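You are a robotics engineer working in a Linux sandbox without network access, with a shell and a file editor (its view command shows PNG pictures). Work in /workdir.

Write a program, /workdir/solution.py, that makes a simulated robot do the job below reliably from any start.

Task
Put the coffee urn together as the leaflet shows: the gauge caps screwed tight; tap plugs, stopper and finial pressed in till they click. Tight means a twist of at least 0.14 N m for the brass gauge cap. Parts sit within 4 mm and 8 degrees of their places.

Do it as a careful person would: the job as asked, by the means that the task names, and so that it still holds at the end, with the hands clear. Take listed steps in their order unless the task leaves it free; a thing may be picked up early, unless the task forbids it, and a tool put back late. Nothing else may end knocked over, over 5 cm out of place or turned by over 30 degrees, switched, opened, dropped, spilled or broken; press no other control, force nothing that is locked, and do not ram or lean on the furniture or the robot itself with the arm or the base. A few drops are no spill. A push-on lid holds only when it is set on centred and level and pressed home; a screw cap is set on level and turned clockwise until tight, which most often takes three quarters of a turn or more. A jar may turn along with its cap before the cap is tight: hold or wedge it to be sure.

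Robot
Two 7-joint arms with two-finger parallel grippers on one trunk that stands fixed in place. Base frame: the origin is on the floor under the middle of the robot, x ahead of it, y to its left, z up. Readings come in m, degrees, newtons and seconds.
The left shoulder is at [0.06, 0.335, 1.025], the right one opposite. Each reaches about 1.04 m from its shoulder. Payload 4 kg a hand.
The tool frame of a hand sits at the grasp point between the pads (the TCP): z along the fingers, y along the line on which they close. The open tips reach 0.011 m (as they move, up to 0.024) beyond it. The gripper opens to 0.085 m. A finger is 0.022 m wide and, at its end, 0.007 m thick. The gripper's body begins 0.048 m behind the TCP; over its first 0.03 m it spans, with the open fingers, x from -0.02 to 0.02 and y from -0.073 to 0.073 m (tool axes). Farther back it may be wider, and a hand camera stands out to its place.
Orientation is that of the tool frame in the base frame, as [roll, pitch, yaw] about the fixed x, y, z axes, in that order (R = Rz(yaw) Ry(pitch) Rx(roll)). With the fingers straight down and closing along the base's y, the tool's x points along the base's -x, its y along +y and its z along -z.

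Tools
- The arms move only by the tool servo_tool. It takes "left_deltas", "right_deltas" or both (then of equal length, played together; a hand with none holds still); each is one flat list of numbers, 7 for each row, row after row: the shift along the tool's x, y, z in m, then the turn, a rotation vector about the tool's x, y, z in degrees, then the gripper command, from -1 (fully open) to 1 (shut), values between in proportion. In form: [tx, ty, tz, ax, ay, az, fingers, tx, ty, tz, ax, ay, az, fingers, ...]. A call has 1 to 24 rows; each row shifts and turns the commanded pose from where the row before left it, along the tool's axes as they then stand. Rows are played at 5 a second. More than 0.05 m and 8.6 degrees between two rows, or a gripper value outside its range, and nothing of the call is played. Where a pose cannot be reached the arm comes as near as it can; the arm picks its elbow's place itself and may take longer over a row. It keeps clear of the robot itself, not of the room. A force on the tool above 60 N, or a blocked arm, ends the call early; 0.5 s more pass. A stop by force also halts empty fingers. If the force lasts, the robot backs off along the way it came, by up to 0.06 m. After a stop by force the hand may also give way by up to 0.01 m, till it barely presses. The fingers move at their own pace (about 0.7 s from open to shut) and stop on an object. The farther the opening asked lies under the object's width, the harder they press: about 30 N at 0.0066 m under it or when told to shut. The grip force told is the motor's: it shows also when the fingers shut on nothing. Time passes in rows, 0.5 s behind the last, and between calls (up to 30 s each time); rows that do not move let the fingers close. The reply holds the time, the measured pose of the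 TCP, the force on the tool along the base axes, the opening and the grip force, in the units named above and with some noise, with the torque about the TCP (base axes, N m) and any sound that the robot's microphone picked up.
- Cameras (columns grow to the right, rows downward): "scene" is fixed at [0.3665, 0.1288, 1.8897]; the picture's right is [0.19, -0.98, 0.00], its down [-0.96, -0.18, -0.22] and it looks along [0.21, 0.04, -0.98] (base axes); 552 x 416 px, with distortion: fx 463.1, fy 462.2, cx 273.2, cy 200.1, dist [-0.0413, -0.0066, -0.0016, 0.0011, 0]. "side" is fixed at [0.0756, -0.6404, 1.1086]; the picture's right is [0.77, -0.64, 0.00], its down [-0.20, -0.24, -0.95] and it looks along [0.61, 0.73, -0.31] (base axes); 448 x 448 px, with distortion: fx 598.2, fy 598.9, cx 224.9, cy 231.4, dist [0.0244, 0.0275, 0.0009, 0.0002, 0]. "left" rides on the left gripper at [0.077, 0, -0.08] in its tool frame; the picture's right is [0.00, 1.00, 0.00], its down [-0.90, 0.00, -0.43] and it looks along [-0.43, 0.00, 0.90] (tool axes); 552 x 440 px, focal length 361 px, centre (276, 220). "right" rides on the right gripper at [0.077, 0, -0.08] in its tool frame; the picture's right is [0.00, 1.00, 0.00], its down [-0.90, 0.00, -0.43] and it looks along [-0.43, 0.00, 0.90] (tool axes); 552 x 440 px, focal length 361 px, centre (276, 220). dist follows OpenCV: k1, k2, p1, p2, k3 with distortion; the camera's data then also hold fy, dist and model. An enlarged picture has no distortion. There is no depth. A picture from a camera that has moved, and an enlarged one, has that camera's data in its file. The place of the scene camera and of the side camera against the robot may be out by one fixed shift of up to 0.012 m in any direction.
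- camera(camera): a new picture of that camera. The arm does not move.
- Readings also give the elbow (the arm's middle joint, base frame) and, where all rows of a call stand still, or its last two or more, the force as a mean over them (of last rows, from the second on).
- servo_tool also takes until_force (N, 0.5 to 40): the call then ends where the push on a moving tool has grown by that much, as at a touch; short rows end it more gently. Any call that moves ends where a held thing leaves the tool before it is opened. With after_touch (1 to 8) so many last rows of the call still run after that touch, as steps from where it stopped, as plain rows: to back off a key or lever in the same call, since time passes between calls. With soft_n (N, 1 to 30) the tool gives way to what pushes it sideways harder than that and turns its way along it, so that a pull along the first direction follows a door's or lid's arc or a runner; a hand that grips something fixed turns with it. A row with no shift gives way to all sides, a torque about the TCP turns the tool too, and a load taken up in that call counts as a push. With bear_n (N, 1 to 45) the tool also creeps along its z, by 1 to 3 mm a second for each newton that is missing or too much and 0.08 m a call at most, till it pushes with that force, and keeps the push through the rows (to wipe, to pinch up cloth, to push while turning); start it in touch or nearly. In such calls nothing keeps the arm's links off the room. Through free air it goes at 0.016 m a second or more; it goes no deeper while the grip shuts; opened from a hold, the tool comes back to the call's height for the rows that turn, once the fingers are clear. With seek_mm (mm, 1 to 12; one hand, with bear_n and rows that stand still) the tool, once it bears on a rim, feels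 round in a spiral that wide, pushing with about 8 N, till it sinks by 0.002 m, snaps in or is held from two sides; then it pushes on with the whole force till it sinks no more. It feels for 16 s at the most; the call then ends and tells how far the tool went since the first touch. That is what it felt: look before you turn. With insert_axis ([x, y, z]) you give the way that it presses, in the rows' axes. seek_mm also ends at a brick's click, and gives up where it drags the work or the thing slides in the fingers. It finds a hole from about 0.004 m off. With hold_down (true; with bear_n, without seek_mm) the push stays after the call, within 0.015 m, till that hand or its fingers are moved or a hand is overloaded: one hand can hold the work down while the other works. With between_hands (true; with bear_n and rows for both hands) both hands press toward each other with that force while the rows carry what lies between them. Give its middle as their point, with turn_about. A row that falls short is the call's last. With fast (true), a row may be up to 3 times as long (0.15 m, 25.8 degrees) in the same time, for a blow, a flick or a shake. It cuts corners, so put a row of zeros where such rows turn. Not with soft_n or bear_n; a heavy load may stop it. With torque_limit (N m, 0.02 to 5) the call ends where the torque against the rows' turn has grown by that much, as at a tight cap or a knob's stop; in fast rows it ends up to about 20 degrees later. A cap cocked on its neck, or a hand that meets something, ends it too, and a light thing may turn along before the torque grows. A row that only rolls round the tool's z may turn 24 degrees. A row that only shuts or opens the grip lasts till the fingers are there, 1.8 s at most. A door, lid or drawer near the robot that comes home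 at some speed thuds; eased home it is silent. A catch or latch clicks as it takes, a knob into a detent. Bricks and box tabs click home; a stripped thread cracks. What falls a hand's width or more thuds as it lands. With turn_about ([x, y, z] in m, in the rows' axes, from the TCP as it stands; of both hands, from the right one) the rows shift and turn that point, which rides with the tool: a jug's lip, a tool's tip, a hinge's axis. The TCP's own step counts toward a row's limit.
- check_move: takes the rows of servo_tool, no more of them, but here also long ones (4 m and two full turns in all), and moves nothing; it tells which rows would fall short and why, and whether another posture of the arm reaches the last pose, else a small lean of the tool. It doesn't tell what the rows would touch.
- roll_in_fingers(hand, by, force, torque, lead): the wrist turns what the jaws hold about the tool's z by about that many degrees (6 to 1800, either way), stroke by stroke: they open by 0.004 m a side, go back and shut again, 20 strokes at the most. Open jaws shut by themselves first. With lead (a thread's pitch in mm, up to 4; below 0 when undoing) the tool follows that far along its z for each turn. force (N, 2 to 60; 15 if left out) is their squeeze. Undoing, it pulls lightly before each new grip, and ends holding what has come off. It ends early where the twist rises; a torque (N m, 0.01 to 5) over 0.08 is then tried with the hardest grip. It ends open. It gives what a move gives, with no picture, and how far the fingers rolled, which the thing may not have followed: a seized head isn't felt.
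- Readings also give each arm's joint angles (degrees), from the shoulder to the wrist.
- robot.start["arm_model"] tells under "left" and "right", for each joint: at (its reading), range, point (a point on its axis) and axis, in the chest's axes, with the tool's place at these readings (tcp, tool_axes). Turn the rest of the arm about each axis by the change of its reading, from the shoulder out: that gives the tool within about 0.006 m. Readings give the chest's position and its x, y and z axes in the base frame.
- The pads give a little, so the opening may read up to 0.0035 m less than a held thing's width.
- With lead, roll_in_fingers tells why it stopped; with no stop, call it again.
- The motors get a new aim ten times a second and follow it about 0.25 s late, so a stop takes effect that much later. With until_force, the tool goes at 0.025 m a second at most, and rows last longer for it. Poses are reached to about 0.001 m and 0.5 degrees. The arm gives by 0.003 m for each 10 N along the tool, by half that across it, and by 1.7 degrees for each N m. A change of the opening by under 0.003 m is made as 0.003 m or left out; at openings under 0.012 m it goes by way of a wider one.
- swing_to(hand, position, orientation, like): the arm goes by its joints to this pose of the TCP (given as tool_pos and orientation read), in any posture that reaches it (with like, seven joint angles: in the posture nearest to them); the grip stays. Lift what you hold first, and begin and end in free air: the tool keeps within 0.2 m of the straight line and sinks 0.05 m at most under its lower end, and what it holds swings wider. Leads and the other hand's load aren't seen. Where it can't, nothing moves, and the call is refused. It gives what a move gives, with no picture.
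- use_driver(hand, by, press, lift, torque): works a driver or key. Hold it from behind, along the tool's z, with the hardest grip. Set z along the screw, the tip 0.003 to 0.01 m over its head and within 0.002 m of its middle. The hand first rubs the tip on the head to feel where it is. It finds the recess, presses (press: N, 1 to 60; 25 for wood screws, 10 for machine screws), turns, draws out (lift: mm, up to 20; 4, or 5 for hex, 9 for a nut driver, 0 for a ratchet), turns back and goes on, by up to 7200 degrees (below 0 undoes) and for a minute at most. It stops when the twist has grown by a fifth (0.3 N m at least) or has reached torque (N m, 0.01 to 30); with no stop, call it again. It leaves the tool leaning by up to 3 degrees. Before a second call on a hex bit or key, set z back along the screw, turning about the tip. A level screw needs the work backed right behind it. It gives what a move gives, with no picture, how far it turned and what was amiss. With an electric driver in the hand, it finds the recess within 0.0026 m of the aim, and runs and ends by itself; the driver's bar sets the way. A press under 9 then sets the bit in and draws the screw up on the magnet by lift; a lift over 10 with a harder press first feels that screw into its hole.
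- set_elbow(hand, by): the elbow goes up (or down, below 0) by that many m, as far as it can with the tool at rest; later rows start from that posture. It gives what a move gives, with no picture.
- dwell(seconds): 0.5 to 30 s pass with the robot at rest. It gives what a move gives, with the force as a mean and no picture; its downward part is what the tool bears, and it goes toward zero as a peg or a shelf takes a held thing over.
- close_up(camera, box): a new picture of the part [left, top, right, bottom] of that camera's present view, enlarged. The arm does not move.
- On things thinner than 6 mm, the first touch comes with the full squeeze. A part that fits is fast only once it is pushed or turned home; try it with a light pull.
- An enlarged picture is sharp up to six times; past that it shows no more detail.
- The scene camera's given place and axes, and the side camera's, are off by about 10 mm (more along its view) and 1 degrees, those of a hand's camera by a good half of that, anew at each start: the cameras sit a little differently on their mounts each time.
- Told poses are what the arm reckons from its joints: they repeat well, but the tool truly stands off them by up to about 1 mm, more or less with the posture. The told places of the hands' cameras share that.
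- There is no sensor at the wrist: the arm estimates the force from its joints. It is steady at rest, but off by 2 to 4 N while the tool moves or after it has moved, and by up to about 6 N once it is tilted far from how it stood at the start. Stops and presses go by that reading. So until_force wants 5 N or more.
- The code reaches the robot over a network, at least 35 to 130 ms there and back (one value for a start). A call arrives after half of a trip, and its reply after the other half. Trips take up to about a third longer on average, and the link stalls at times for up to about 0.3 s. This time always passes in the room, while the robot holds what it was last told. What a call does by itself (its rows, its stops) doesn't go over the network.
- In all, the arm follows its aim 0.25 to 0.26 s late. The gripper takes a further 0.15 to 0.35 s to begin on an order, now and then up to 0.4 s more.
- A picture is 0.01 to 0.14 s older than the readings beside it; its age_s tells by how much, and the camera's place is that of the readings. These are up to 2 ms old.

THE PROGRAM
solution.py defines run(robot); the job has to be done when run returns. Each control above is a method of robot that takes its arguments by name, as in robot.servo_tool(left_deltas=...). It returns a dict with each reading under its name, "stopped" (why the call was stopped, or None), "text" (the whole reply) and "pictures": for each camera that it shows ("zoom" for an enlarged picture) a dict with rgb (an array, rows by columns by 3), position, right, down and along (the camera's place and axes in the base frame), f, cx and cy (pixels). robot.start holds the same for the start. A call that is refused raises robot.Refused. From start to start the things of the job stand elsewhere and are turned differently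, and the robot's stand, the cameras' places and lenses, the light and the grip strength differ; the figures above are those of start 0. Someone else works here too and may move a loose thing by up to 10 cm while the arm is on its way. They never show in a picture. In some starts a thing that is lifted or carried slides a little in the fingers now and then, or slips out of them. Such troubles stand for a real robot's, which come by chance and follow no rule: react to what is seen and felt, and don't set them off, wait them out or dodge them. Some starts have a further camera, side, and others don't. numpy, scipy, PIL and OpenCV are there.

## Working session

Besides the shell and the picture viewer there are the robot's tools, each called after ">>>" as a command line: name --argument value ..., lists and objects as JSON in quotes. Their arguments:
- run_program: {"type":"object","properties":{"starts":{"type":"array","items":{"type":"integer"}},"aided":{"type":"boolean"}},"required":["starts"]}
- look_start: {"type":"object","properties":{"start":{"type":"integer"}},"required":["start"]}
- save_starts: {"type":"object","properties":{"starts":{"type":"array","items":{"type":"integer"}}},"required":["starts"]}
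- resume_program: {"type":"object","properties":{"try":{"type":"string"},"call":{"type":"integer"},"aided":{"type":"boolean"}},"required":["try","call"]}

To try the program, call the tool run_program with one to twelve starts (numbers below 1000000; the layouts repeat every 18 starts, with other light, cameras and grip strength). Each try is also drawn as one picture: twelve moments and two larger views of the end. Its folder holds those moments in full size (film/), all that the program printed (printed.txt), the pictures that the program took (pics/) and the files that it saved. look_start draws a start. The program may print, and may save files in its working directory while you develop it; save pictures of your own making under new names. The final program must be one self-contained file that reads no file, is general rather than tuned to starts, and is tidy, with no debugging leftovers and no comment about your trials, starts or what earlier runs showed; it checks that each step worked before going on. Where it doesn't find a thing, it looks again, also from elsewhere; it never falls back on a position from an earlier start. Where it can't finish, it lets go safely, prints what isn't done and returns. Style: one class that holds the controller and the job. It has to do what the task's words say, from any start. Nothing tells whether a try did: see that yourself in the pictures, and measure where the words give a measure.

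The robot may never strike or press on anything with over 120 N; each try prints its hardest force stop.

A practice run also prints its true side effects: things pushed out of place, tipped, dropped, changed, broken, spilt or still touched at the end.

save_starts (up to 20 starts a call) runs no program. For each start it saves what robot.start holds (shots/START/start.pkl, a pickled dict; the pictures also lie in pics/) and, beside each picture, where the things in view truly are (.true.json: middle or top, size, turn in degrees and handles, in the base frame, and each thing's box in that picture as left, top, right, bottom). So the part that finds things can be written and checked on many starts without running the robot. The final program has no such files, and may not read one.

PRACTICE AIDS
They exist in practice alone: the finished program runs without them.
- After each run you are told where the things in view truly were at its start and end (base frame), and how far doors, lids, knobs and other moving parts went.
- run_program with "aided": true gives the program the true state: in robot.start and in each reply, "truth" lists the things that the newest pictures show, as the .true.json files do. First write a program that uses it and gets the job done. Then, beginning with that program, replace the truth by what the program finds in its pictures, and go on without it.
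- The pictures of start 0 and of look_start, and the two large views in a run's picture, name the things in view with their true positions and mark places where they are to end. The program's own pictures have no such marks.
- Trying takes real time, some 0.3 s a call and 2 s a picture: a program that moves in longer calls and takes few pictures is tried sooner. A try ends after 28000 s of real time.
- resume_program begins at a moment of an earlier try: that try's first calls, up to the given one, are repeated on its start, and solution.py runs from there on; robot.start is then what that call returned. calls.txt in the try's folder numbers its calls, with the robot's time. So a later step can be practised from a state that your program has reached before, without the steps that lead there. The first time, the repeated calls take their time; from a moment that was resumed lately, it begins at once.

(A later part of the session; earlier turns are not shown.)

```bash
cd /workdir && head -c 29000 src/d_robot.py
```

```text
class UrnBuilder:
    """Drives both arms and puts the coffee urn together."""

    def __init__(self, robot):
        self.robot = robot
        self.state = robot.start
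        self.fingers = {hand: 85.0 for hand in SIDES}
        self.mounts = {hand: inverse(self.tool(hand)) @ self.told_camera(robot.start['pictures'][hand])
                       for hand in SIDES}
        self.aims = {hand: None for hand in SIDES}
        self.whites = {}
        self.table = TABLE.z
        self.things = []
        self.last_seen = dict.fromkeys(SHAPES, MIDDLE)
        self.fallen = set()
        self.held = None
        self.clicked = False
        self.awkward = []

    # ------------------------------------------------------------ arms

    def call(self, control, **arguments):
        """Uses one of the robot's controls and takes in its readings."""
        try:
            reply = getattr(self.robot, control)(**arguments)
        except self.robot.Refused as refusal:
            raise RuntimeError(f'{control} was refused: {refusal}') from refusal
        if 'left_tool_pos' in reply:
            self.state = reply
        self.clicked |= 'snap' in reply['text']
        return reply

    def tool(self, hand):
        axes = Rotation.from_euler('xyz', self.state[f'{hand}_orientation'], degrees=True).as_matrix()
        return pose_of(1000 * np.array(self.state[f'{hand}_tool_pos']), axes)

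    def width(self, hand):
        return 1000 * self.state[f'{hand}_width']

    def grips_something(self, hand):
        """Whether the fingers bear on a thing that keeps them from the opening asked."""
        if self.fingers[hand] == 0:
            return self.width(hand) > 1.2
        return self.state[f'{hand}_gripper_force'] > 1.2

    def origin(self, hand):
        """Where the next rows begin: at the tool, or at its last aim if something holds it back from there."""
        return self.tool(hand) if self.aims[hand] is None else self.aims[hand]

    def rows(self, hand, poses):
        """One row of servo_tool for each pose."""
        rows = []
        for start, end in zip([self.origin(hand), *poses], poses):
            step = inverse(start) @ end
            turn = Rotation.from_matrix(step[:3, :3]).as_rotvec(degrees=True)
            rows.append([*step[:3, 3] / 1000, *turn, np.clip(1 - self.fingers[hand] / 42.5, -1, 1)])
        return np.array(rows)

    def move(self, hand, *goals, step=35.0, **options):
        """Goes straight from goal to goal, with a short rest at each; gives the last reply."""
        poses = []
        for start, goal in zip([self.origin(hand), *goals], goals):
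            poses += between(start, goal, step) + [goal]
        rows = self.rows(hand, poses)
        for first in range(0, len(rows), 24):
            reply = self.call('servo_tool', **{f'{hand}_deltas': rows[first:first + 24].ravel().tolist()}, **options)
            if reply['stopped']:
                break
        played = not reply['stopped'] and 'out of reach' not in reply['text']
        held_back = 'until_force' in options and gap_between(self.tool(hand), goals[-1])[0] > 2.2
        self.aims[hand] = goals[-1] if played and held_back else None
        self.trace(hand, goals[-1], reply)  #DEV
        return reply

    def go(self, hand, *goals, **options):
        """A move through free air that has to arrive."""
        reply = self.move(hand, *goals, **options)
        if not reply['stopped'] and gap_between(self.tool(hand), goals[-1])[0] > 3:
            self.call('dwell', seconds=1.0)
            self.aims[hand] = None
        distance, angle = gap_between(self.tool(hand), goals[-1])
        if reply['stopped'] or distance > 6 or angle > 3:
            raise RuntimeError(f'the {hand} hand did not get where it should: {reply["stopped"] or "it fell short"}')

    def ease_off(self, hand):
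        """Takes the aim back to the height at which something holds the tool."""
        aim = self.aims[hand]
        if aim is not None:
            self.move(hand, shifted(aim, UP * (self.tool(hand) - aim)[2, 3]), step=8)

    def feel_for_hole(self, hand):
        """Bears down lightly and feels round in a spiral till the tool sinks."""
        self.aims[hand] = None
        rows = self.rows(hand, [self.tool(hand)] * 2)
        reply = self.call('servo_tool', **{f'{hand}_deltas': rows.ravel().tolist()}, bear_n=9, seek_mm=3,
                          insert_axis=(-UP @ self.tool(hand)[:3, :3]).tolist())
        self.trace(hand, None, reply, 'bear')  #DEV
        return reply

    def set_fingers(self, hand, width):
        self.fingers[hand] = width
        row = self.rows(hand, [self.tool(hand)])[0]
        reply = self.call('servo_tool', **{f'{hand}_deltas': [0.0] * 6 + [float(row[6])]})
        self.trace(hand, None, reply)  #DEV
        return reply

    def swing(self, hand, pose, like=EASY_POSTURE):
        angles = Rotation.from_matrix(pose[:3, :3]).as_euler('xyz', degrees=True)
        self.call('swing_to', hand=hand, position=(pose[:3, 3] / 1000).tolist(), orientation=angles.tolist(), like=like)
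        self.aims[hand] = None
        self.trace(hand, pose, self.state, 'swing')  #DEV

    def overhead(self, hand, pose):
        """The pose raised above everything on the table."""
        return self.within_reach(hand, shifted(pose, UP * max(FREE_HEIGHT - pose[2, 3], 0)))

    def within_reach(self, hand, pose):
        """The pose, drawn in level toward the shoulder as far as the arm's length asks."""
        wrist = apply(pose, (0, 0, -310)) - SHOULDERS[hand]
        room = np.sqrt(max(705 ** 2 - wrist[2] ** 2, 1)) / np.hypot(*wrist[:2])
        return shifted(pose, wrist * (1, 1, 0) * min(room - 1, 0))

    def park(self, hand):
        """Takes the hand out of the way and unwinds its arm."""
        if self.tool(hand)[2, 3] < FREE_HEIGHT - 15:
            self.move(hand, self.overhead(hand, self.tool(hand)))
        self.swing(hand, pose_of((470, 70 + 340 * SIDES[hand], FREE_HEIGHT), hand_axes(0, 25)))

    # ------------------------------------------------------------ keeping clear

    def obstacles(self, *without):
        return [LEAFLET_STAND] + [(SHAPES[thing.kind], thing.pose) for thing in self.things
                                  if not any(thing is other for other in (*without, self.held))]

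    def gaps(self, points, poses, obstacles, within):
        """Distances from points that ride with the tool through these poses to each solid near them."""
        points = np.vstack([apply(pose, points) for pose in poses])
        heights = points[:, 2].copy()
        over_table = heights.min() - self.table - 0.5
        gaps = [within if over_table > 0 else over_table]
        for form, pose in obstacles:
            low = points[heights < apply(pose, form.corners)[:, 2].max() + within]
            gaps += gaps_to(form, apply(inverse(pose), low), within)
        return np.array(gaps)

    def strain(self, hand, poses):
        """A cost for poses near the ends of the arm's reach, turned far from its line, or like some that failed."""
        cost = 0.0
        for pose in poses:
            wrist, tcp = apply(pose, [(0, 0, -310), (0, 0, 0)]) - SHOULDERS[hand]
            span, facing = np.linalg.norm(wrist), np.cross(pose[:3, 1], -UP)
            aside = np.degrees(np.arctan2(np.cross(tcp, facing)[2], tcp[:2] @ facing[:2]))
            if not (275 if self.held else 285) < span < 712 or abs(aside) > 160:
                return np.inf
            cost = max(cost, (aside / 35) ** 2 + max(span - 660, 350 - span, 0) / 12)
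        failures = [gap_between(poses[-1], pose) for other, pose in self.awkward if other == hand]
        return cost + 15 * sum(distance < 80 and angle < 20 for distance, angle in failures)

    def load(self):
        """Points of the held part in the tool frame, with the room that it takes if it swings down by its rim."""
        points = apply(self.held.in_hand, skin_of(self.held.kind))
        swings = (0, 25, 50) if self.held.kind in HELD_BY_RIM else (0,)
        return np.vstack([points @ turned((swing * np.sign(points[:, 1].mean()), 0, 0)).T for swing in swings])

    def relief(self):
        """For each 5 mm square of the floor, the height above which a hand or its load passes safely."""
        unseen = [skin_of(kind)[:, 2].max() for kind in SURE if self.missing(kind)]
        heights = np.full((400, 400), self.table + max([30.0, *unseen]))
        for thing in self.things:
            if thing is not self.held:
                points = apply(thing.pose, skin_of(thing.kind))
                np.maximum.at(heights, squares(points), points[:, 2])
        return cv2.dilate(heights, cv2.getStructuringElement(cv2.MORPH_ELLIPSE, (9, 9))) + 20

    def low_way(self, start, goal, points):
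        """Poses that lead round the things in the way to a goal near the table, if there is room for that."""
        drop = start[2, 3] - goal[2, 3]
        if not 0 < drop < 40 or any(self.missing(kind) for kind in SURE):
            return None
        level = shifted(goal, UP * min(drop, 16))
        for share in (0.25, 0.5, 0.75, 1):
            corner = shifted(level, (start - goal)[:3, 3] * (0, share, 0))
            poses = between(start, corner, 12) + between(corner, level, 12)
            if self.gaps(points, poses, self.obstacles(), 12).min() > 11:
                return [corner, level, goal]
        return None

    def way_to(self, hand, goal):
        """Poses that lead to the goal over the things in the way; a load stays as low as they allow."""
        start, points = self.tool(hand), hand_skin(round(max(self.width(hand), self.fingers[hand])))
        stations, relief = [start, *between(start, goal, 30, 12)], self.relief()
        lowest = np.array([pose[2, 3] for pose in stations])
        if self.held:
            points = np.r_[points, self.load()]
            lowest[1:-1] = lowest.min()
            if way := self.low_way(start, goal, points):
                return way
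        for _ in range(2):
            clouds = [apply(pose, points) - UP * pose[2, 3] for pose in stations]
            needs = np.pad([(relief[squares(cloud)] - cloud[:, 2]).max() for cloud in clouds], 1)
            heights = np.max([needs[:-2], needs[1:-1], needs[2:], lowest], axis=0)
            heights = np.minimum(np.maximum.accumulate(heights), np.maximum.accumulate(heights[::-1])[::-1])
            stations = [self.within_reach(hand, shifted(pose, UP * (height - pose[2, 3])))
                        for pose, height in zip(stations, heights)]
        places = np.array([pose[:3, 3] for pose in (start, *stations, goal)])
        bends = np.linalg.norm(np.diff(places, 2, axis=0), axis=1) > 4
        steps = np.linalg.norm(places[1:-1, None] - places[[0, -1]], axis=2).min(1) > 2
        return list(itertools.compress(stations, bends & steps)) + [goal]

    def travel(self, hand, goal):
        """Brings the hand to the goal, in another posture of the arm if the present one does not get there."""
        other = 'left' if hand == 'right' else 'right'
        if (self.tool(other)[1, 3] - 70) * SIDES[other] < 300 or self.tool(other)[2, 3] < FREE_HEIGHT - 50:
            self.park(other)
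        self.awkward.append((hand, goal))
        for attempt in range(3):
            if attempt == 1:
                self.park(hand)
            if attempt == 2:
                self.swing(hand, self.overhead(hand, goal))
            goals = self.way_to(hand, goal)
            if self.can_follow(hand, goals):
                self.awkward.pop()
                return self.go(hand, *goals)
        raise RuntimeError(f'the {hand} arm cannot reach its goal')

    def can_follow(self, hand, goals):
        reply = self.call('check_move', **{f'{hand}_deltas': self.rows(hand, goals).ravel().tolist()})
        if 'every row' not in reply['text']: self.note('check', reply['text'])  #DEV
        return 'every row is in reach' in reply['text']

    # ------------------------------------------------------------ looking

    @staticmethod
    def told_camera(picture):
        left, _, right = np.linalg.svd(np.array([picture['right'], picture['down'], picture['along']]).T)
        return pose_of(1000 * np.array(picture['position']), left @ right)

    def look(self, hand, box=None):
        """A picture of the hand's camera, or of a box of its view, ready for fitting shapes."""
        if box is None:
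            picture = self.call('camera', camera=hand)['pictures'][hand]
        else:
            picture = self.call('close_up', camera=hand, box=box)['pictures']['zoom']
        rgb = np.asarray(picture['rgb'])
        if hand not in self.whites:
            values = rgb.reshape(-1, 3).astype(np.float32)
            light = values.mean(1)
            plain = (np.ptp(values, axis=1) < 0.3 * light) & (light > np.percentile(light, 40))
            self.whites[hand] = np.median(values[plain], 0)
        view = SimpleNamespace(hand=hand, f=picture['f'], centre=np.array([picture['cx'], picture['cy']]),
                               tool=self.tool(hand), mount=self.mounts[hand],
                               gripper=gripper_shape(self.width(hand))[0], **developed(rgb, self.whites[hand]))
        self.keep(view)  #DEV
        return view

    def look_closer(self, view, points):
        """An enlarged picture of the part of the view in which these points lie."""
        places = pixels(view, np.eye(4), points)
        size = np.array(view.rgb.shape[1::-1])
        half = size / 2 * np.clip(((np.ptp(places, axis=0) + 24) / size).max(), 0.25, 1)
        middle = np.clip((places.min(0) + places.max(0)) / 2, half, size - half)
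        return self.look(view.hand, [int(edge) for edge in (*middle - half, *middle + half)])

    def look_from(self, hand, pose):
        self.fingers[hand] = self.fingers[hand] if self.held else 85.0
        self.travel(hand, pose)
        return self.look(hand)

    def stance(self, hand, eye, heading, tilt):
        """The tool's pose that puts the camera at the eye point."""
        axes = hand_axes(heading, tilt)
        return self.within_reach(hand, pose_of(eye - axes @ self.mounts[hand][:3, 3], axes))

    def viewpoints(self, hand):
        return [self.stance(hand, (x, MIDDLE + y * SIDES[hand], self.table + z), heading * SIDES[hand], tilt)
                for x, y, z, heading, tilt in VIEWPOINTS]

    def overview(self, hand, number=0):
        """A picture of the hand's half of the table; each number is another viewpoint."""
        return self.look_from(hand, self.viewpoints(hand)[number])

    def view_of_urn(self, hand, aside=15, tilt=40, beside=0):
        """A near picture of the urn, from so many degrees off the arm's line to it, and aimed so far beside it."""
        middle = apply(self.one_of('urn').pose, (-50, beside, 150))
        heading = np.degrees(np.arctan2(*(middle - SHOULDERS[hand])[1::-1])) + aside * SIDES[hand]
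        eye = middle - 270 * hand_axes(heading, tilt) @ self.mounts[hand][:3, 2]
        return self.look_from(hand, self.stance(hand, eye, heading, tilt))

    def calibrate_camera(self, hand):
        """Finds how the camera sits on its mount, first by the fingers, then by the urn seen from four places."""
        view = self.overview(hand, 1)
        self.mounts[hand] = view.mount = inverse(find_fingers([view], self.width(hand))) @ view.tool @ view.mount
        if self.one_of('urn') is None:
            self.things.append(SimpleNamespace(kind='urn', seated=True, pose=self.find_urn(view)))
        urn = self.one_of('urn')
        views = [self.view_of_urn(hand, *where) for where in ((-55, 35, 0), (0, 42, 70), (0, 42, -70), (50, 38, 0))]
        for depths in ((-6, -3, 0, 3, 6), (0,)):
            urns = [max((self.settle(view, urn, shifted(urn.pose, UP * depth), 5) for depth in depths),
                        key=lambda fit: fit[1]) for view in views]
            fingers = find_fingers([*views, view], self.width(hand))
            self.mounts[hand], urn.pose, error = calibrate(views, [fit[0] for fit in urns], fingers)
            self.note('calibrated', hand, [fit[1] for fit in urns], error, urn.pose[:3, 3], yaw_of(urn.pose))  #DEV
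            for each in views:
                each.mount = self.mounts[hand]
        self.table = urn.pose[2, 3]
        if error > 0.8:
            raise RuntimeError(f'the {hand} camera does not see the urn clearly')

    def one_of(self, kind):
        return next((thing for thing in self.things if thing.kind == kind), None)

    def find_urn(self, view):
        """The urn's pose, wherever it stands in the view."""
        anchors = [upright(x, y, self.table, yaw) for x in range(600, 861, 65) for y in range(-85, 306, 65)
                   for yaw in range(-40, 41, 8)]
        urn = self.one_of('urn') or SimpleNamespace(kind='urn')
        fits = [self.settle(view, urn, shifted(pose, UP * depth), 8)
                for _, pose in scan(view, URN, anchors, grid((33, 33, 0), 5), 5)[:4] for depth in (-6, 0, 6)]
        pose, quality = max(fits, key=lambda fit: fit[1])
        self.note('urn', pose[:3, 3], quality)  #DEV
        if quality < 0.3:
            raise RuntimeError('the urn is not to be seen')
        return pose

    def in_front_of(self, view, thing):
        """All that may hide a thing in the view."""
        load = [(SHAPES[self.held.kind], view.tool @ self.held.in_hand)] if self.held else []
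        return self.obstacles(thing) + load

    def settle(self, view, thing, pose, reach, pivot=None, by_colour=True):
        """The pose of a thing at rest that lies within reach of a guess, and how well the picture bears it out."""
        bearing, others = pose_of(rotation=pose[:3, :3]), self.in_front_of(view, thing)
        form = warped(SHAPES[thing.kind], bearing)
        if not by_colour:
            form = altered(form, spots=form.spots[:0])
        if thing.kind == 'urn':
            turn, middle, spreads = 0.4 * reach * (reach > 3), (-50, 0, 170), [2, 2, 1, 0.3, 0.3, 0.5]
        else:
            turn, middle = min(reach * swing_of(thing.kind, pose), 12), middle_of(thing.kind)
            spreads = [2, 2, 0.4, 0, 0, turn]
        pivot = apply(bearing, middle if pivot is None else pivot)
        level = home_in(view, form, pose_of(pose[:3, 3]), (reach, reach, 0), max(reach / 5, 0.8), (0, 0, turn),
                        others, pivot)
        level = refine([view], form, level, spreads, others, pivot)
        quality = likeness(view, form, level, others)
        self.mark(view, SHAPES[thing.kind], level @ bearing, others, quality)  #DEV
        return level @ bearing, quality

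    def follow(self, view, thing, reach):
        """A loose thing's pose near where it was, and its likeness; zero if it fits better farther off."""
        pose, quality = self.settle(view, thing, thing.pose, reach)
        if quality < 1.4 * SURE[thing.kind] and thing.kind in (*WIDE, 'rack'):
            for _, far in scan(view, SHAPES[thing.kind], [pose], grid((100, 100, 0), 3), 3, self.obstacles(thing)):
                if gap_between(far, pose)[0] > 5 and self.settle(view, thing, far, 4)[1] > quality + 0.08:
                    return pose, 0.0
        return pose, quality

    def rack_places(self, kind):
        rack = self.one_of('rack')
        return [rack.pose @ upright(0, y, RACK_FEET[kind]) for y, owner in RACK_HOLES.items() if rack and owner == kind]

    def candidates(self, view, kind):
        """Likely poses of a loose thing that stands upright in its hole or on the table, the best first."""
        form = SHAPES[kind]
        if kind in RACK_FEET:
            shifts, others = grid((1, 1, 0), 1), self.obstacles()
            found = [(tint(view, form, place, shifts, others).max(), place) for place in self.rack_places(kind)]
            return best_first(found)
        tiles = np.array([(x + 30, y + 30, self.table) for x in range(*TABLE.x, 60) for y in range(*TABLE.y, 60)])
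        tiles = tiles[framed(view, pixels(view, np.eye(4), tiles), -25)]
        step, yaws = 4.5 if kind in (*WIDE, 'rack') else 2.5, np.arange(-90, 90, 6.5) if kind in OBLONG else [0]
        anchors = [upright(*tile, yaw) for tile in tiles for yaw in yaws]
        return scan(view, form, anchors, grid((32, 32, 0), step), step, peaks=2)

    def vacant(self, kind, pose):
        """Whether no known thing stands where a thing with this pose would."""
        points = apply(pose, skin_of(kind))
        others = [thing for thing in self.things if not (thing.kind == 'rack' and kind in RACK_FEET)]
        return all(np.hypot(*(thing.pose - pose)[:2, 3]) > 10
                   and min(gaps_to(SHAPES[thing.kind], apply(inverse(thing.pose), points), 1), default=1) > -1.4
                   for thing in others if thing is not self.held)

    def missing(self, kind):
        return COUNTS[kind] - sum(thing.kind == kind for thing in self.things)

    def take_stock(self, view):
        """Forgets loose things that have left their places, and searches for the missing ones that have not fallen."""
        for thing in [thing for thing in self.things if not thing.seated and thing is not self.held]:
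            if share_in_sight(view, SHAPES[thing.kind], thing.pose, self.obstacles(thing)) > 0.5:
                quality = self.follow(view, thing, 2)[1]
                if quality < 0.6 * SURE[thing.kind]:
                    quality = self.follow(self.look_closer(view, apply(thing.pose, skin_of(thing.kind))), thing, 3)[1]
                if quality < 0.6 * SURE[thing.kind]:
                    self.note('gone', thing.kind, quality)  #DEV
                    self.forget(thing)
        for kind in [kind for kind in SURE if self.missing(kind) and kind not in self.fallen]:
            tried = []
            for score, pose in self.candidates(view, kind):
                if not self.missing(kind) or len(tried) > 5 or score < 0.08:
                    break
                if all(gap_between(pose, other)[0] > 8 for other in tried) and self.vacant(kind, pose):
                    tried.append(pose)
                    self.confirm(view, kind, pose)

    def confirm(self, view, kind, guess):
        """Enters a candidate among the known things if a closer look bears it out."""
        thing, reach = SimpleNamespace(kind=kind, seated=False), 1.6 if kind in RACK_FEET else 4.5
        pose, rough = self.settle(view, thing, guess, reach)
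        if rough < 0.6 * SURE[kind] or share_in_sight(view, SHAPES[kind], pose, self.obstacles()) < 0.4:
            return
        close = self.look_closer(view, apply(pose, skin_of(kind)))
        thing.pose, quality = self.settle(close, thing, guess if kind in RACK_FEET else pose, reach)
        bars = [self.settle(close, SimpleNamespace(kind=rival), pose, reach)[1] + lead
                for rival, lead in RIVALS.get(kind, ())]
        self.note('confirm', kind, thing.pose[:3, 3], rough, quality, bars, self.true(kind, thing.pose))  #DEV
        if quality > max([SURE[kind], *bars]):
            self.things.append(thing)

    def clues(self, view, kind):
        """Points at which the view shows something unknown that may be a part of this kind, the clearest first."""
        colour, radius, eye = FALLEN_SHAPES[kind].colour, radius_of(kind), eye_of(view)
        floor = np.stack(np.meshgrid(np.arange(*TABLE.x, 3.0), np.arange(*TABLE.y, 3.0), self.table), -1)[:, :, 0]
        signs = np.linalg.norm(edge_field(view, 4), axis=2) + 0.2 if colour == 'grey' else colour_mask(view, colour)
        cells = sample(signs, pixels(view, np.eye(4), floor)) > 0.5
        alike = [(form, pose) for form, pose in self.obstacles() if colour in ('grey', 'black', form.colour)
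                 or (colour, form.colour) in (('brass', 'wood'), ('green', 'greenish'))]
        cells[cells] = ~screened(floor[cells], eye, [(view.gripper, view.tool), LEAFLET_STAND, *alike], 3)
        weights, points = cv2.GaussianBlur(cells.astype(np.float32), (0, 0), radius / 6) * cells, []
        while len(points) < 5 and weights.max() > 0.015:
            spot = floor.reshape(-1, 3)[weights.argmax()]
            weights[np.linalg.norm(floor - spot, axis=2) < radius + 15] = 0
            ray = np.linspace(spot, eye, 120)
            points.append(ray[min(screened(ray, eye, self.obstacles(), 0).sum() + int(min(radius, 25) / 5), 80)])
        return points

    def search_fallen(self, view, kind):
        """Searches for a part that may lie in any way: at the clues, where it seems to stand, and at its seat."""
        form, middle, radius = FALLEN_SHAPES[kind], middle_of(kind), radius_of(kind)
        if kind == 'glass' and any(self.search_hole(view, place) for place in self.rack_places(kind)):
            return
        poses = [pose for _, pose in self.candidates(view, kind)[:8] if self.vacant(kind, pose)][:1]
        poses += [shifted(self.one_of(base).pose @ seat, UP * 10) for part, base, seat in LEAFLET if part == kind]
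        taken = [apply(thing.pose, middle) for thing in self.things if thing.kind == kind]
        step, reach, leads = search_step(kind), min(radius + 3, 36), []
        for point in [apply(pose, middle) for pose in poses] + self.clues(view, kind):
            if (all(np.linalg.norm(point - other) > reach * 0.7 + 6 for other in taken)
                    and share_in_sight(view, form, pose_of(point - middle)) > 0.3):
                taken.append(point)
                region = point + grid((1, 1, 1), 1) * (radius + 10)
                close = self.look_closer(view, region)
                anchors = [pose_of(point - rotation @ middle, rotation) for rotation in orientations(kind)]
                guesses = scan(close, form, anchors, grid((reach, reach, 0), step), step)[:40]
                self.note('lead', kind, point, guesses and guesses[0][0], guesses and self.true(kind, guesses[0][1]))  #DEV
                if guesses and guesses[0][0] > 0.1:
                    leads.append(SimpleNamespace(close=close, region=region, guesses=guesses))
        for lead in sorted(leads, key=lambda lead: -lead.guesses[0][0])[:3]:
            if self.examine(view, kind, lead):
                break

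    def search_seat(self, hand, kind, seat):
        """Searches for a part that has dropped into its seat, or stands close by it."""
        self.fingers[hand] = 85.0
        self.travel(hand, self.stance(hand, (*seat[:2, 3], self.table + 470), 0, 35))
        part = SimpleNamespace(kind=kind, seated=False, pose=seat)
        self.things.append(part)
        part.pose, quality = self.inspect(hand, part)
        if quality < max(SURE[kind], 1.25 * SURE_SEATED):
            self.forget(part)

    def search_hole(self, view, place):
        """Searches for a glass that has dropped back into a hole of the rack and may lean there."""
        form, others = altered(SHAPES['glass'], colour='green'), self.obstacles()
        if not self.vacant('glass', place) or share_in_sight(view, form, place, others) < 0.4:
            return False
        close = self.look_closer(view, apply(place, [*circle(104, 35), (0, 0, 0)]))
        anchors = [nudged(place, np.r_[0, 0, 0, turn], UP * 10) for turn in grid((16, 16, 0), 1.5)]
        for score, pose in scan(close, form, anchors, grid((1, 1, 0), 1), 1.5, others)[:1]:
            self.note('hole', score, lean_of(pose), self.true('glass', pose))  #DEV
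            if score > 0.09:
                self.things.append(SimpleNamespace(kind='glass', seated=False, pose=pose))
                return True
        return False

    def examine(self, view, kind, lead):
        """Looks at a lead from a second viewpoint; enters the part among the known things if both views bear it out."""
        form, guess = FALLEN_SHAPES[kind], lead.guesses[0][1]

        def worth(stance):
            other = altered(view, tool=stance)
            rays = np.array([eye_of(view), eye_of(other)]) - guess[:3, 3]
            spread = np.linalg.norm(np.cross(*rays)) / np.linalg.norm(rays, axis=1).prod()
            return share_in_sight(other, form, guess, self.obstacles()) * min(spread, 0.4)

        def merit(fit):
            return plausibility(views, kind, fit, NO_SHIFT, 1, self.table)[0] + 0.15 * self.could_rest(kind, fit)

        second = self.look_from(view.hand, max(self.viewpoints(view.hand), key=worth))
        views = lead.close, self.look_closer(second, lead.region)
        pose = max(fit_freely(views, kind, lead.guesses, self.table), key=merit)
        qualities = [likeness(each, form, pose, self.obstacles())
                     * min(1, 2.5 * share_in_sight(each, form, pose, self.obstacles())) for each in views]
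        for each, quality in zip(views, qualities): self.mark(each, form, pose, self.obstacles(), quality)  #DEV
        pose = self.brought_to_rest(kind, pose, eye_of(view))
        self.note('examined', kind, apply(pose, middle_of(kind)), lean_of(pose), qualities, self.could_rest(kind, pose), self.true(kind, pose))  #DEV
        sure = min(SURE[kind], SURE_FALLEN)
        found = np.mean(qualities) > sure and min(qualities) > 0.6 * sure a
```

```bash
cd /workdir && tail -c +29001 src/d_robot.py
```

```text
nd self.could_rest(kind, pose)
        if found:
            self.things.append(SimpleNamespace(kind=kind, seated=False, pose=pose))
        return found

    def brought_to_rest(self, kind, pose, eye):
        """A measured pose, set right where it is near a lean at which the part rests, or near its floor."""
        lean = min((0, *LEANS.get(kind, ())), key=lambda lean: abs(lean - lean_of(pose)))
        if abs(lean - lean_of(pose)) < 1 + np.degrees(1 / radius_of(kind)):
            axis = np.cross(UP, pose[:3, 2]) @ pose[:3, :3]
            turn = axis / (np.linalg.norm(axis) + 1e-9) * (lean - lean_of(pose))
            pose = nudged(pose, np.r_[0, 0, 0, turn], middle_of(kind))
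        holes = [place for place in self.rack_places(kind) if gap_between(place, pose)[0] < 12 and lean_of(pose) < 20]
        height = apply(pose, skin_of(kind))[:, 2].min() - (holes[0][2, 3] if holes else self.table)
        sight = apply(pose, middle_of(kind)) - eye
        if -5 < height < 2.5 or holes and height < 2.5:
            return shifted(pose, -sight / sight[2] * height)
        for raised in (shifted(pose, sight / sight[2] * rise) for rise in np.arange(0, 4.1, 0.5)):
            if self.gaps(skin_of(kind), [raised], self.obstacles(), 1).min() > -0.3:
                return raised
        return pose

    def could_rest(self, kind, pose):
        """Whether a part with this pose would touch the table or a known thing, and lie inside of neither."""
        points, middle = apply(pose, skin_of(kind)), apply(pose, middle_of(kind))
        gaps = [points[:, 2].min() - self.table]
        for thing in self.things:
            gap = min(gaps_to(SHAPES[thing.kind], apply(inverse(thing.pose), points), 6), default=6)
            if thing.kind == kind and np.linalg.norm(apply(thing.pose, middle_of(kind)) - middle) < 8:
                return False
            gaps.append(max(gap, 0) if thing.kind == 'rack' and kind in RACK_FEET and lean_of(pose) < 25 else gap)
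        return -5 < min(gaps) < 6

    def carry_along(self, base, pose):
        """Enters a thing's new pose; what sits on the urn goes along with it."""
        change = pose @ inverse(base.pose)
        for thing in [thing for thing in self.things if thing.seated] if base.kind == 'urn' else [base]:
            thing.pose = change @ thing.pose

    def forget(self, thing, fallen=False):
        if fallen:
            self.fallen.add(thing.kind)
        self.last_seen[thing.kind] = thing.pose[1, 3]
        self.things = [other for other in self.things if other is not thing]
```

```bash
cd /workdir && cat src/e_job.py
```

```text
    # ------------------------------------------------------------ planning

    def cheapest(self, hand, part, grip, options, load=False):
        """The best of the options, once reach and room along each way from the part into free air are counted in."""
        for option in options:
            option.cost += self.strain(hand, option.way)
        best, obstacles, least = SimpleNamespace(cost=np.inf), self.obstacles(part), -2.5 if self.held else 0.3
        for option in sorted(options, key=lambda option: option.cost):
            if option.cost >= best.cost:
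                break
            way, opened = option.way, hand_skin(round(option.opening))
            if self.gaps(opened, way[:1], obstacles, 1).min() < least:
                continue
            first, *later = [between(a, b, 12) for a, b in zip(way, way[1:])]
            later = sum(later, []) + [shifted(way[-1], UP * rise) for rise in range(30, 240, 30)]
            gaps = np.r_[self.gaps(hand_skin(round(grip.width)), way[:1], obstacles, 7),
                         self.gaps(opened, way[:1] + first + later, obstacles, 7)]
            if gaps.min() < least:
                continue
            if load:
                carried = [shifted(pose, option.lift) @ inverse(grip.pose) for pose in first * option.slanted + later]
                if self.gaps(skin_of(part.kind), carried, obstacles, 1).min() < -1:
                    continue
            option.cost += (np.maximum(7 - gaps, 0) ** 2).sum() / 6
            best = min(best, option, key=lambda option: option.cost)
        return best

    def plan_pick(self, hand, part, grip, home=None):
        """The way from the grasp into free air, with the opening and the part's pose that go with it.

        An oblong part is taken so that it needs little turning to get the tool to its home pose.
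        """
        how, wide, options = HANDLING[part.kind], part.kind in WIDE, []
        narrowest, obstacles = hand_skin(round(grip.width + how.spare[-1])), self.obstacles(part)
        for pose in spins(part.kind, part.pose):
            grasp = pose @ grip.pose
            askew = 0 if wide else abs(grasp[2, 1])
            if grasp[2, 2] > -0.4 or askew > 0.35 or self.gaps(narrowest, [grasp], obstacles, 1).min() < 0:
                continue
            turn = gap_between(grasp, home)[1] if home is not None and part.kind in OBLONG else 0
            off, back = how.lift * (pose[:3, 2] if wide else UP), np.cross(grasp[:3, 1], UP)
            retreats = [(0, 0 * back), (3, 35 * back), (4, 70 * back)]
            if how.slide:
                retreats.append((9, self.way_out(part.kind)))
            routes = [(cost, off, off + UP * 15 + retreat, False) for cost, retreat in retreats]
            routes += [(10, -25 * grasp[:3, 2], -length * grasp[:3, 2], True) for length in (60, 110) if not wide]
            for (cost, near, far, slanted), (rank, spare) in itertools.product(routes, enumerate(how.spare)):
                options.append(SimpleNamespace(
                    cost=cost + 2 * rank + 40 * askew + turn / 25, pose=pose, opening=grip.width + spare,
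                    way=[grasp, shifted(grasp, near), shifted(grasp, far)], lift=how.lift * UP - off, slanted=slanted))
        return self.cheapest(hand, part, grip, options, load=True)

    def plan_place(self, hand, part, grip, base, seat):
        """The way from the seat back into free air, with the opening and the seat as turned for this hand."""
        how, options = HANDLING[part.kind], []
        for pose in spins(part.kind, seat):
            home = base.pose @ pose @ grip.pose
            way = [home, shifted(home, UP * (how.entry + 5))]
            way.append(shifted(way[-1], self.way_out(part.kind)))
            if home[2, 2] < 0.2:
                options.append(SimpleNamespace(cost=0, way=way, opening=grip.width + how.spare[-1], seat=pose))
        return self.cheapest(hand, part, grip, options)

    def plan_set_down(self, hand, part, grip):
        """The way up from the roomiest place on the hand's half of the table, with the part as upright as can be."""
        spots = np.array([(x, MIDDLE + y * SIDES[hand]) for x in range(560, 681, 20) for y in range(140, 381, 20)])
        taken = np.vstack([apply(thing.pose, skin_of(thing.kind)[::3]) for thing in self.things if thing is not part])
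        room = np.linalg.norm(spots[:, None] - taken[:, :2], axis=2).min(1)
        spot = spots[np.argmax(np.minimum(room, 110) - 0.02 * np.linalg.norm(spots - spots.mean(0), axis=1))]
        options = []
        for (lean, rest), yaw in itertools.product(rests(part.kind), range(0, 360, 20)):
            down = upright(*spot, self.table, yaw) @ rest @ grip.pose
            next_grasp = pose_of((*spot, self.table + 50), hand_axes(yaw, 90 - lean))
            if downward(down):
                cost = lean / 2 + (min(self.strain(hand, [next_grasp]), 40) if 0 < lean < 180 else 0)
                options.append(SimpleNamespace(cost=cost, way=[down, shifted(down, UP * 40)],
                                               opening=grip.width + HANDLING[part.kind].spare[-1]))
        return self.cheapest(hand, part, grip, options)

    def way_out(self, kind):
        """From just over a part's entry to where the way up is free."""
        slide = HANDLING[kind].slide
        return -slide * self.one_of('urn').pose[:3, 0] if slide else UP * 18

    def plan(self, kind, base, seat):
        """Which loose part to take, with which hand and how: for its seat, or else for a better place on the table."""
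        for final in (True, False):
            plans = []
            for grip, part, hand in itertools.product(sorted(grips(kind, final), key=lambda grip: grip.cost),
                                                      self.loose(kind), SIDES):
                if grip.cost >= min((plan.cost for plan in plans), default=np.inf) or len(plans) > 11:
                    break
                if (part.pose[1, 3] - MIDDLE) * SIDES[hand] < -120:
                    continue
                if final:
                    end = self.plan_place(hand, part, grip, base, seat)
                    plan = self.plan_pick(hand, part, grip, end.way[0]) if end.cost < np.inf else end
                else:
                    plan = self.plan_pick(hand, part, grip)
                    end = self.plan_set_down(hand, part, grip) if plan.cost < np.inf else plan
                cost = grip.cost + plan.cost + end.cost
                if cost < np.inf:
                    plans.append(altered(plan, cost=cost, hand=hand, part=part, grip=grip, final=final))
            if plans:
                return min(plans, key=lambda plan: plan.cost)
        for part in self.loose(kind):
            self.forget(part)
        raise RuntimeError(f'there is no room to take the {kind}')

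    # ------------------------------------------------------------ taking a part

    def loose(self, kind):
        return [thing for thing in self.things if thing.kind == kind and not thing.seated]

    def find(self, kind, seat, attempt):
        """Makes sure that a loose part of this kind is known and still there, looking from more places if need be."""
        side = self.loose(kind)[0].pose[1, 3] if self.loose(kind) else self.last_seen[kind]
        hands = sorted(SIDES, key=lambda hand: -SIDES[hand] * (side - MIDDLE))
        if kind in self.fallen and self.missing(kind) and abs(self.last_seen[kind] - seat[1, 3]) < 100:
            self.search_seat(hands[0], kind, seat)
            if any(gap_between(part.pose, seat)[0] < 15 for part in self.loose(kind)):
                return
        numbers = np.roll(range(len(VIEWPOINTS)), -(attempt // 2))
        for some in (numbers[:2], numbers[2:]):
            for hand, number in itertools.product(hands, some):
                view = self.overview(hand, number)
                self.take_stock(view)
                if self.missing(kind) and (kind in self.fallen or not self.loose(kind)):
                    self.search_fallen(view, kind)
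                if self.loose(kind):
                    return
        raise LookupError(f'the {kind} is nowhere to be seen')

    def pick(self, plan):
        """Takes a part as planned, after a last look at where it is."""
        hand, part, grip = plan.hand, plan.part, plan.grip
        self.note('pick', part.kind, hand, plan.cost, plan.opening, yaw_of(plan.pose), lean_of(grip.pose))  #DEV
        if lean_of(part.pose) > 10 or not plan.final: self.note('!', 'lean', lean_of(part.pose), 'final', plan.final, 'w', grip.width, 'world', 180 - lean_of(plan.way[0]))  #DEV
        self.fingers[hand] = plan.opening
        self.travel(hand, plan.way[-1])
        view = self.look(hand)
        pose, quality = self.follow(view, part, 5)
        self.note('before', pose[:3, 3] - part.pose[:3, 3], quality, self.true(part.kind, pose))  #DEV
        if quality < 0.6 * SURE[part.kind]:
            part.pose, quality = self.follow(view, part, 16)
            if quality < 1.3 * SURE[part.kind]:
                self.forget(part)
            raise RuntimeError(f'the {part.kind} is not where it was')
        if part.kind == 'cap':
            reverse, rival = self.settle(view, part, flipped('cap', pose), 2)
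            if rival > quality + 0.08:
                part.pose = reverse
                raise RuntimeError('the cap lies the other way round')
        way, part.pose = [pose @ inverse(part.pose) @ step for step in plan.way], pose
        self.go(hand, way[1], step=15)
        self.move(hand, way[0], step=10, until_force=8)
        grasp = self.tool(hand)
        if gap_between(grasp, way[0])[0] < 3:
            self.set_fingers(hand, grip.squeeze)
        if not self.grips_something(hand) or abs(self.width(hand) - grip.width + 0.3) > grip.slack:
            self.set_fingers(hand, plan.opening)
            self.move(hand, *way[1:], step=12)
            self.awkward.append((hand, way[-1]))
            self.forget(part, fallen=True)
            raise RuntimeError(f'the fingers did not get round the {part.kind}')
        part.in_hand = inverse(grasp) @ way[0] @ inverse(grip.pose)
        part.in_hand[1, 3] = inverse(grip.pose)[1, 3]
        part.hand, part.grip, part.final, self.held = hand, grip, plan.final, part
        lifted = [shifted(step, plan.lift) for step in way[1:]]
        if self.move(hand, *lifted, step=12)['stopped']:
            self.move(hand, lifted[-1], step=12, until_force=10)
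        self.check_grip(self.look(hand))

    def check_grip(self, view):
        """Makes sure that the part is still in the fingers, and measures how it sits there."""
        part = self.held
        form, known = SHAPES[part.kind], view.tool @ part.in_hand
        if not self.grips_something(part.hand):
            part.pose, self.held = known, None
            self.forget(part, fallen=True)
            raise RuntimeError(f'the {part.kind} has slipped out of the fingers')
        if part.grip.squeeze:
            form = warped(form, np.diag([1, self.width(part.hand) / part.grip.width, 1, 1]))
        if part.final:
            pose, quality = fit_in_fingers(view, form, known, self.obstacles(), part.kind in WIDE)
            self.mark(view, SHAPES[part.kind], pose, self.obstacles(), quality)  #DEV
            self.note('grip', quality, self.true(part.kind, pose))  #DEV
            if gap_between(known, pose)[0] > 2: self.note('slid', (inverse(known) @ pose)[:3, 3], gap_between(known, pose)[1])  #DEV
            if quality > 0.3:
                part.in_hand = inverse(view.tool) @ pose
            elif quality < 0.24 and part.kind in WIDE:
                part.final = False
                raise RuntimeError(f'the {part.kind} hangs askew in the fingers')

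    def set_down(self):
        """Sets the held part down on the table, to be searched for and taken anew."""
        part, hand = self.held, self.held.hand
        plan = self.plan_set_down(hand, part, altered(part.grip, pose=inverse(part.in_hand)))
        if plan.cost == np.inf:
            raise RuntimeError(f'there is no room to set the {part.kind} down')
        down, above = plan.way
        above = shifted(above, UP * (self.table - apply(down, self.load())[:, 2].min()))
        self.travel(hand, above)
        self.awkward.append((hand, above))
        self.move(hand, shifted(down, UP * 12), shifted(down, -UP), step=8, until_force=6)
        self.ease_off(hand)
        self.set_fingers(hand, plan.opening)
        part.pose, self.held = down @ part.in_hand, None
        self.note('!', 'set down', lean_of(part.pose), 180 - lean_of(down), self.true(part.kind, part.pose))  #DEV
        self.forget(part, fallen=True)
        self.move(hand, above, step=12)

    # ------------------------------------------------------------ putting it in

    def remeasure(self, view, base, spot):
        """Measures anew, round a spot, the thing that a part goes on; tells whether it is still about there."""
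        if share_in_sight(view, SHAPES[base.kind], base.pose, self.in_front_of(view, base)) < 0.22:
            return True
        pose, quality = self.settle(view, base, base.pose, 3, spot, by_colour=False)
        for depth in (-3, 3, -6, 6) if quality < 0.48 else ():
            other, rival = self.settle(view, base, shifted(base.pose, UP * depth), 5, spot, by_colour=False)
            if rival > quality + 0.1:
                pose, quality = other, rival
        self.note('base', base.kind, apply(pose, spot) - apply(base.pose, spot), yaw_of(pose), quality)  #DEV
        if quality > 0.38:
            self.carry_along(base, pose)
        return quality > 0.38

    def check_base(self, view, base, seat):
        """Makes sure that the thing that a part goes on is still in its place."""
        if not self.remeasure(view, base, seat[:3, 3]):
            if base.kind != 'urn':
                self.forget(base, fallen=True)
            raise RuntimeError(f'the {base.kind} is not to be seen where it was')

    def place(self, base, seat):
        """Brings the held part into its seat on the base and lets it go."""
        part, hand, how = self.held, self.held.hand, HANDLING[self.held.kind]
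        plan = self.plan_place(hand, part, altered(part.grip, pose=inverse(part.in_hand)), base, seat)
        if plan.cost == np.inf:
            part.final = False
            raise RuntimeError(f'there is no room to put the {part.kind} in as it is held')

        def above(height, aside=(0, 0, 0)):
            home = base.pose @ plan.seat
            home = upright(*home[:3, 3] - how.short * base.pose[:3, 0], yaw_of(home))
            return shifted(home, UP * height + aside) @ inverse(part.in_hand)

        def look():
            view = self.look(hand)
            self.check_grip(view)
            self.check_base(view, base, plan.seat)

        self.note('place', plan.cost, yaw_of(plan.seat))  #DEV
        self.travel(hand, plan.way[-1])
        look()
        outside = self.way_out(part.kind) * (how.slide > 0)
        try:
            if how.slide:
                self.go(hand, above(how.entry + 6, outside), step=10)
            for aside in TRIES_ASIDE:
                self.go(hand, above(how.entry + 6, aside + 0.6 * outside), step=10, until_force=10)
                look()
                self.go(hand, above(how.entry + 4, aside), step=10, until_force=10)
                if (self.slip_on if how.squeeze else self.insert)(part, above(0, aside)):
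                    break
                self.move(hand, above(how.entry + 6, aside), step=10, until_force=10)
                self.aims[hand] = None
            else:
                part.final = False
                raise RuntimeError(f'the {part.kind} does not go into its seat')
            if how.short:
                self.move(hand, shifted(self.tool(hand), (how.short + 1.5) * base.pose[:3, 0]), step=2, until_force=6)
            self.set_fingers(hand, plan.opening)
            if how.squeeze and self.sticks(part, above(0)):
                part.final = False
                raise RuntimeError(f'the {part.kind} got stuck on the end of the glass')
        except RuntimeError:
            self.leave(hand, part.kind, above(how.entry + 6)[2, 3] - self.tool(hand)[2, 3])
            raise
        part.pose, part.seated, self.held = base.pose @ plan.seat, True, None
        self.leave(hand, part.kind)

    def slip_on(self, seal, home):
        """Lets the squeezed seal round out on the end of the glass and slides it down from there."""
        how = HANDLING[seal.kind]
        self.move(seal.hand, shifted(home, UP * (how.entry + 0.5)), step=2)
        self.set_fingers(seal.hand, how.width - 2.2)
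        self.move(seal.hand, shifted(home, UP * 0.5), step=1.5, until_force=25)
        self.ease_off(seal.hand)
        self.note('height', 0.0, self.true(seal.kind, self.tool(seal.hand) @ seal.in_hand))  #DEV
        return True

    def sticks(self, seal, home):
        """Feels whether a seal that was let go has stayed above its seat; if so, draws it off the glass."""
        hand, how = seal.hand, HANDLING[seal.kind]
        opening = self.fingers[hand]
        self.move(hand, shifted(home, UP * 10), step=4)
        self.set_fingers(hand, 14.5)
        stuck = self.grips_something(hand) and self.width(hand) > 14
        self.note('!' if stuck else 'free', self.width(hand), self.true(seal.kind, home @ seal.in_hand))  #DEV
        self.set_fingers(hand, opening)
        if stuck:
            self.move(hand, shifted(home, UP * 5.5), step=4, until_force=8)
            self.set_fingers(hand, 15.5)
            self.move(hand, shifted(home, UP * (how.entry + 4)), step=5)
            self.set_fingers(hand, how.squeeze - 1)
        return stuck

    def insert(self, part, home):
        """Lowers the tool from just over the part's guides to its home pose; tells whether the part went in."""
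        hand, how = part.hand, HANDLING[part.kind]

        def height():
            return self.tool(hand)[2, 3] - home[2, 3]

        self.clicked = False
        for _ in range(3):
            levels = [level for level in (how.entry - 8, 17) if 2 < level < min(how.entry, height()) - 5]
            for level in levels + [-1.5]:
                if self.move(hand, shifted(home, UP * level), step=8, until_force=8)['stopped']:
                    break
            self.note('height', height(), self.true(part.kind, self.tool(hand) @ part.in_hand))  #DEV
            before = height()
            if before < (7 if how.clicks else 3) or self.clicked or how.slide or part.kind == 'glass' and before > 85:
                break
            self.feel_for_hole(hand)
            if height() > before - 1.5:
                break
            home[:2, 3] = self.tool(hand)[:2, 3]
        # A part that has slid down or sagged in the fingers arrives early.
        arrived = height() < (3.5 if part.kind in WIDE and part.kind != 'tray' else min(how.entry - 1, 12))
        for force in (22, 36):
            if arrived and how.clicks and not self.clicked:
                self.move(hand, shifted(home, -UP * 28), step=4, until_force=force)
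        self.ease_off(hand)
        return self.clicked if how.clicks else arrived

    def leave(self, hand, kind, lift=24):
        """Draws the hand back from a part's seat."""
        lifted = shifted(self.tool(hand), UP * lift)
        self.move(hand, lifted, self.within_reach(hand, shifted(lifted, self.way_out(kind))), step=12)

    def inspect(self, hand, part):
        """The pose of a part near its seat as measured from two viewpoints, and how well they bear it out."""
        first = self.look(hand)
        if part.kind in WIDE:
            self.remeasure(first, self.one_of('urn'), UP * 198)
        pose, quality = self.settle(first, part, part.pose, 4)
        raised = shifted(self.tool(hand), UP * 15)
        self.move(hand, raised, shifted(raised, 110 * np.cross(raised[:3, 1], UP)))
        second = self.look(hand)
        pose, support = triangulate(first, second, SHAPES[part.kind], pose, np.arange(-3, 13), self.obstacles(part))
        self.mark(second, SHAPES[part.kind], pose, self.obstacles(part), support)  #DEV
        self.note('seated', part.kind, pose[:3, 3] - part.pose[:3, 3], quality, support, self.true(part.kind, pose, True))  #DEV
        return pose, (quality + support) / 2

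    def sits(self, part):
        """Whether a part that was let go shows in its seat."""
        urn, tray = self.one_of('urn'), self.one_of('tray')
        if part.kind == 'grid':
            return grid_sits(self.look(part.hand), tray.pose, part.pose, self.obstacles(part, tray))
        if part.kind == 'tray':
            view = self.view_of_urn(part.hand)
            self.remeasure(view, urn, (-150, 0, 4))
            pose, quality = self.settle(view, part, part.pose, 10)
            distance, angle = gap_between(pose, part.pose)
            self.note('seated', part.kind, (inverse(urn.pose) @ pose)[:3, 3], quality, self.true(part.kind, pose, True))  #DEV
            part.pose = pose
            return quality > SURE['tray'] and distance < 3.3 and angle < 4
        pose, quality = self.inspect(part.hand, part)
        part.pose[:2, 3] = pose[:2, 3]
        return quality > SURE_SEATED and (part.kind not in WIDE or np.hypot(*(pose - urn.pose)[:2, 3]) < 3.2)

    def roll(self, hand, degrees):
        """Turns a cap on its thread; gives the degrees rolled and whether the twist rose to the torque."""
        reply = self.call('roll_in_fingers', hand=hand, by=degrees, force=20, torque=CAP_TORQUE,
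                          lead=np.sign(degrees) * CAP_PITCH)
        self.aims[hand] = None
        self.trace(hand, None, reply)  #DEV
        rolled = re.search(r'fingers rolled: -?([\d.]+)', reply['text'])
        return np.sign(degrees) * float(rolled[1] if rolled else 0), 'rose to the torque' in reply['text']

    def tighten(self, cap, attempt):
        """Screws a cap that rests on its neck down until the twist rises."""
        urn = self.one_of('urn')
        seat = min((upright(*at, 204 + tip_of(28)) for at in GAUGES),
                   key=lambda seat: gap_between(urn.pose @ seat, cap.pose)[0])

        def above(height):
            return pose_of(apply(urn.pose @ seat, UP * height), hand_axes(0, 0))

        hand = min(SIDES, key=lambda hand: self.strain(hand, [above(40)]))
        if attempt:
            self.check_urn(hand)
        self.fingers[hand] = 40
        self.travel(hand, above(40))
        self.check_base(self.look(hand), urn, inverse(urn.pose) @ cap.pose)
        try:
            self.go(hand, above(20), step=15)
            self.go(hand, above(0), step=10, until_force=8)
            for _ in range(3):
                rolled, tight = self.roll(hand, 1500)
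                cap.rolled += rolled
                if tight:
                    break
            if tight and cap.rolled < CAP_LEAST_TURN:
                self.roll(hand, -cap.rolled - 60)
                cap.rolled = 0
                raise RuntimeError('the cap sits cocked on its thread')
            if not tight:
                raise RuntimeError('the cap does not get tight')
        finally:
            self.set_fingers(hand, 42)
            self.leave(hand, 'cap')
        cap.pose = shifted(cap.pose, -UP * CAP_TRAVEL)

    # ------------------------------------------------------------ the job

    def check_urn(self, hand):
        """Looks whether the urn still stands where it did, and finds it anew if not."""
        urn, view = self.one_of('urn'), self.overview(hand, 1)
        if self.settle(view, urn, urn.pose, 2)[1] < 0.4:
            self.carry_along(urn, self.find_urn(view))

    @staticmethod
    def lies_in(part, seat):
        """Whether a round part that needs no pressing was found right in its seat."""
        plain = not HANDLING[part.kind].clicks and part.kind not in OBLONG
        x, y, z = (part.pose - seat)[:3, 3]
        return plain and np.hypot(x, y) < 2.2 and abs(z) < 3.5 and lean_of(part.pose) < 3

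    def put_in(self, kind, base_kind, seat, attempt):
        """One attempt at a step of the leaflet, going on from wherever the last one ended."""
        if self.missing(base_kind) or self.loose(base_kind):
            if self.held:
                self.set_down()
            self.persist(8, self.put_in, *next(step for step in LEAFLET if step[0] == base_kind))
        base = self.one_of(base_kind)
        if self.held is None:
            self.find(kind, base.pose @ seat, attempt)
            for part in self.loose(kind):
                if self.lies_in(part, base.pose @ seat):
                    self.note('!', 'lies in its seat', self.true(kind, part.pose, True))  #DEV
                    part.seated = True
                    return part
            plan = self.plan(kind, base, seat)
            if kind in ('tray', 'pot'):  # The urn is out of sight while these go in.
                if attempt:
                    self.check_urn(plan.hand)
                self.check_base(self.view_of_urn(plan.hand), base, seat)
            self.pick(plan)
        else:
            self.check_grip(self.look(self.held.hand))
            if self.held.final:
                self.check_urn(self.held.hand)
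        part = self.held
        if not part.final:
            self.set_down()
            raise RuntimeError(f'the {kind} has to be taken anew')
        self.place(base, seat)
        try:
            if self.sits(part):
                return part
            raise RuntimeError(f'the {kind} does not sit as it should')
        except RuntimeError:
            self.forget(part, fallen=True)
            raise

    def persist(self, attempts, step, *arguments):
        """Does a step, and tries again where it fails; the step is told how many attempts went before."""
        for attempt in range(attempts):
            try:
                return step(*arguments, attempt)
            except RuntimeError as trouble:
                if attempt == attempts - 1:
                    raise
                print(f'Trying again: {trouble}.')

    def prepare(self, hand, _attempt):
        """Calibrates a hand's camera and finds the parts on its half of the table."""
        self.park(hand)
        self.calibrate_camera(hand)
        self.take_stock(self.overview(hand))

    def assemble(self, steps):
        """Works through the steps, striking off each one that is done."""
        self.park('right')
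        for hand in SIDES:
            self.persist(3, self.prepare, hand)
        for hand, number in itertools.product(reversed(SIDES), (2, 1)):
            if any(self.missing(kind) for kind in SURE):
                self.take_stock(self.overview(hand, number))
        while steps:
            self.awkward = []
            part = self.persist(20, self.put_in, *steps[0])
            if part.kind == 'cap':
                part.rolled = 0
                self.persist(3, self.tighten, part)
            steps.pop(0)

    def withdraw(self, hand, _attempt):
        """Sets down what the hand still holds and takes it clear."""
        if self.held and self.held.hand == hand and self.grips_something(hand):
            self.set_down()
        self.park(hand)

    def build(self):
        """Does the whole job, tells what is not done if it has to stop, and takes the hands clear."""
        steps = list(LEAFLET)
        try:
            self.assemble(steps)
            print('The coffee urn is put together.')
        except Exception as trouble:
            if not isinstance(trouble, (RuntimeError, LookupError)) or isinstance(trouble, (KeyError, IndexError)): print(traceback.format_exc())  #DEV
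            print(f'Stopped: {trouble}. Not done: {", ".join(kind for kind, _, _ in steps)}.')
        for hand in SIDES:
            try:
                self.persist(3, self.withdraw, hand)
            except RuntimeError as trouble:
                print(f'The {hand} hand is not clear: {trouble}.')


def run(robot):
    UrnBuilder(robot).build()
```

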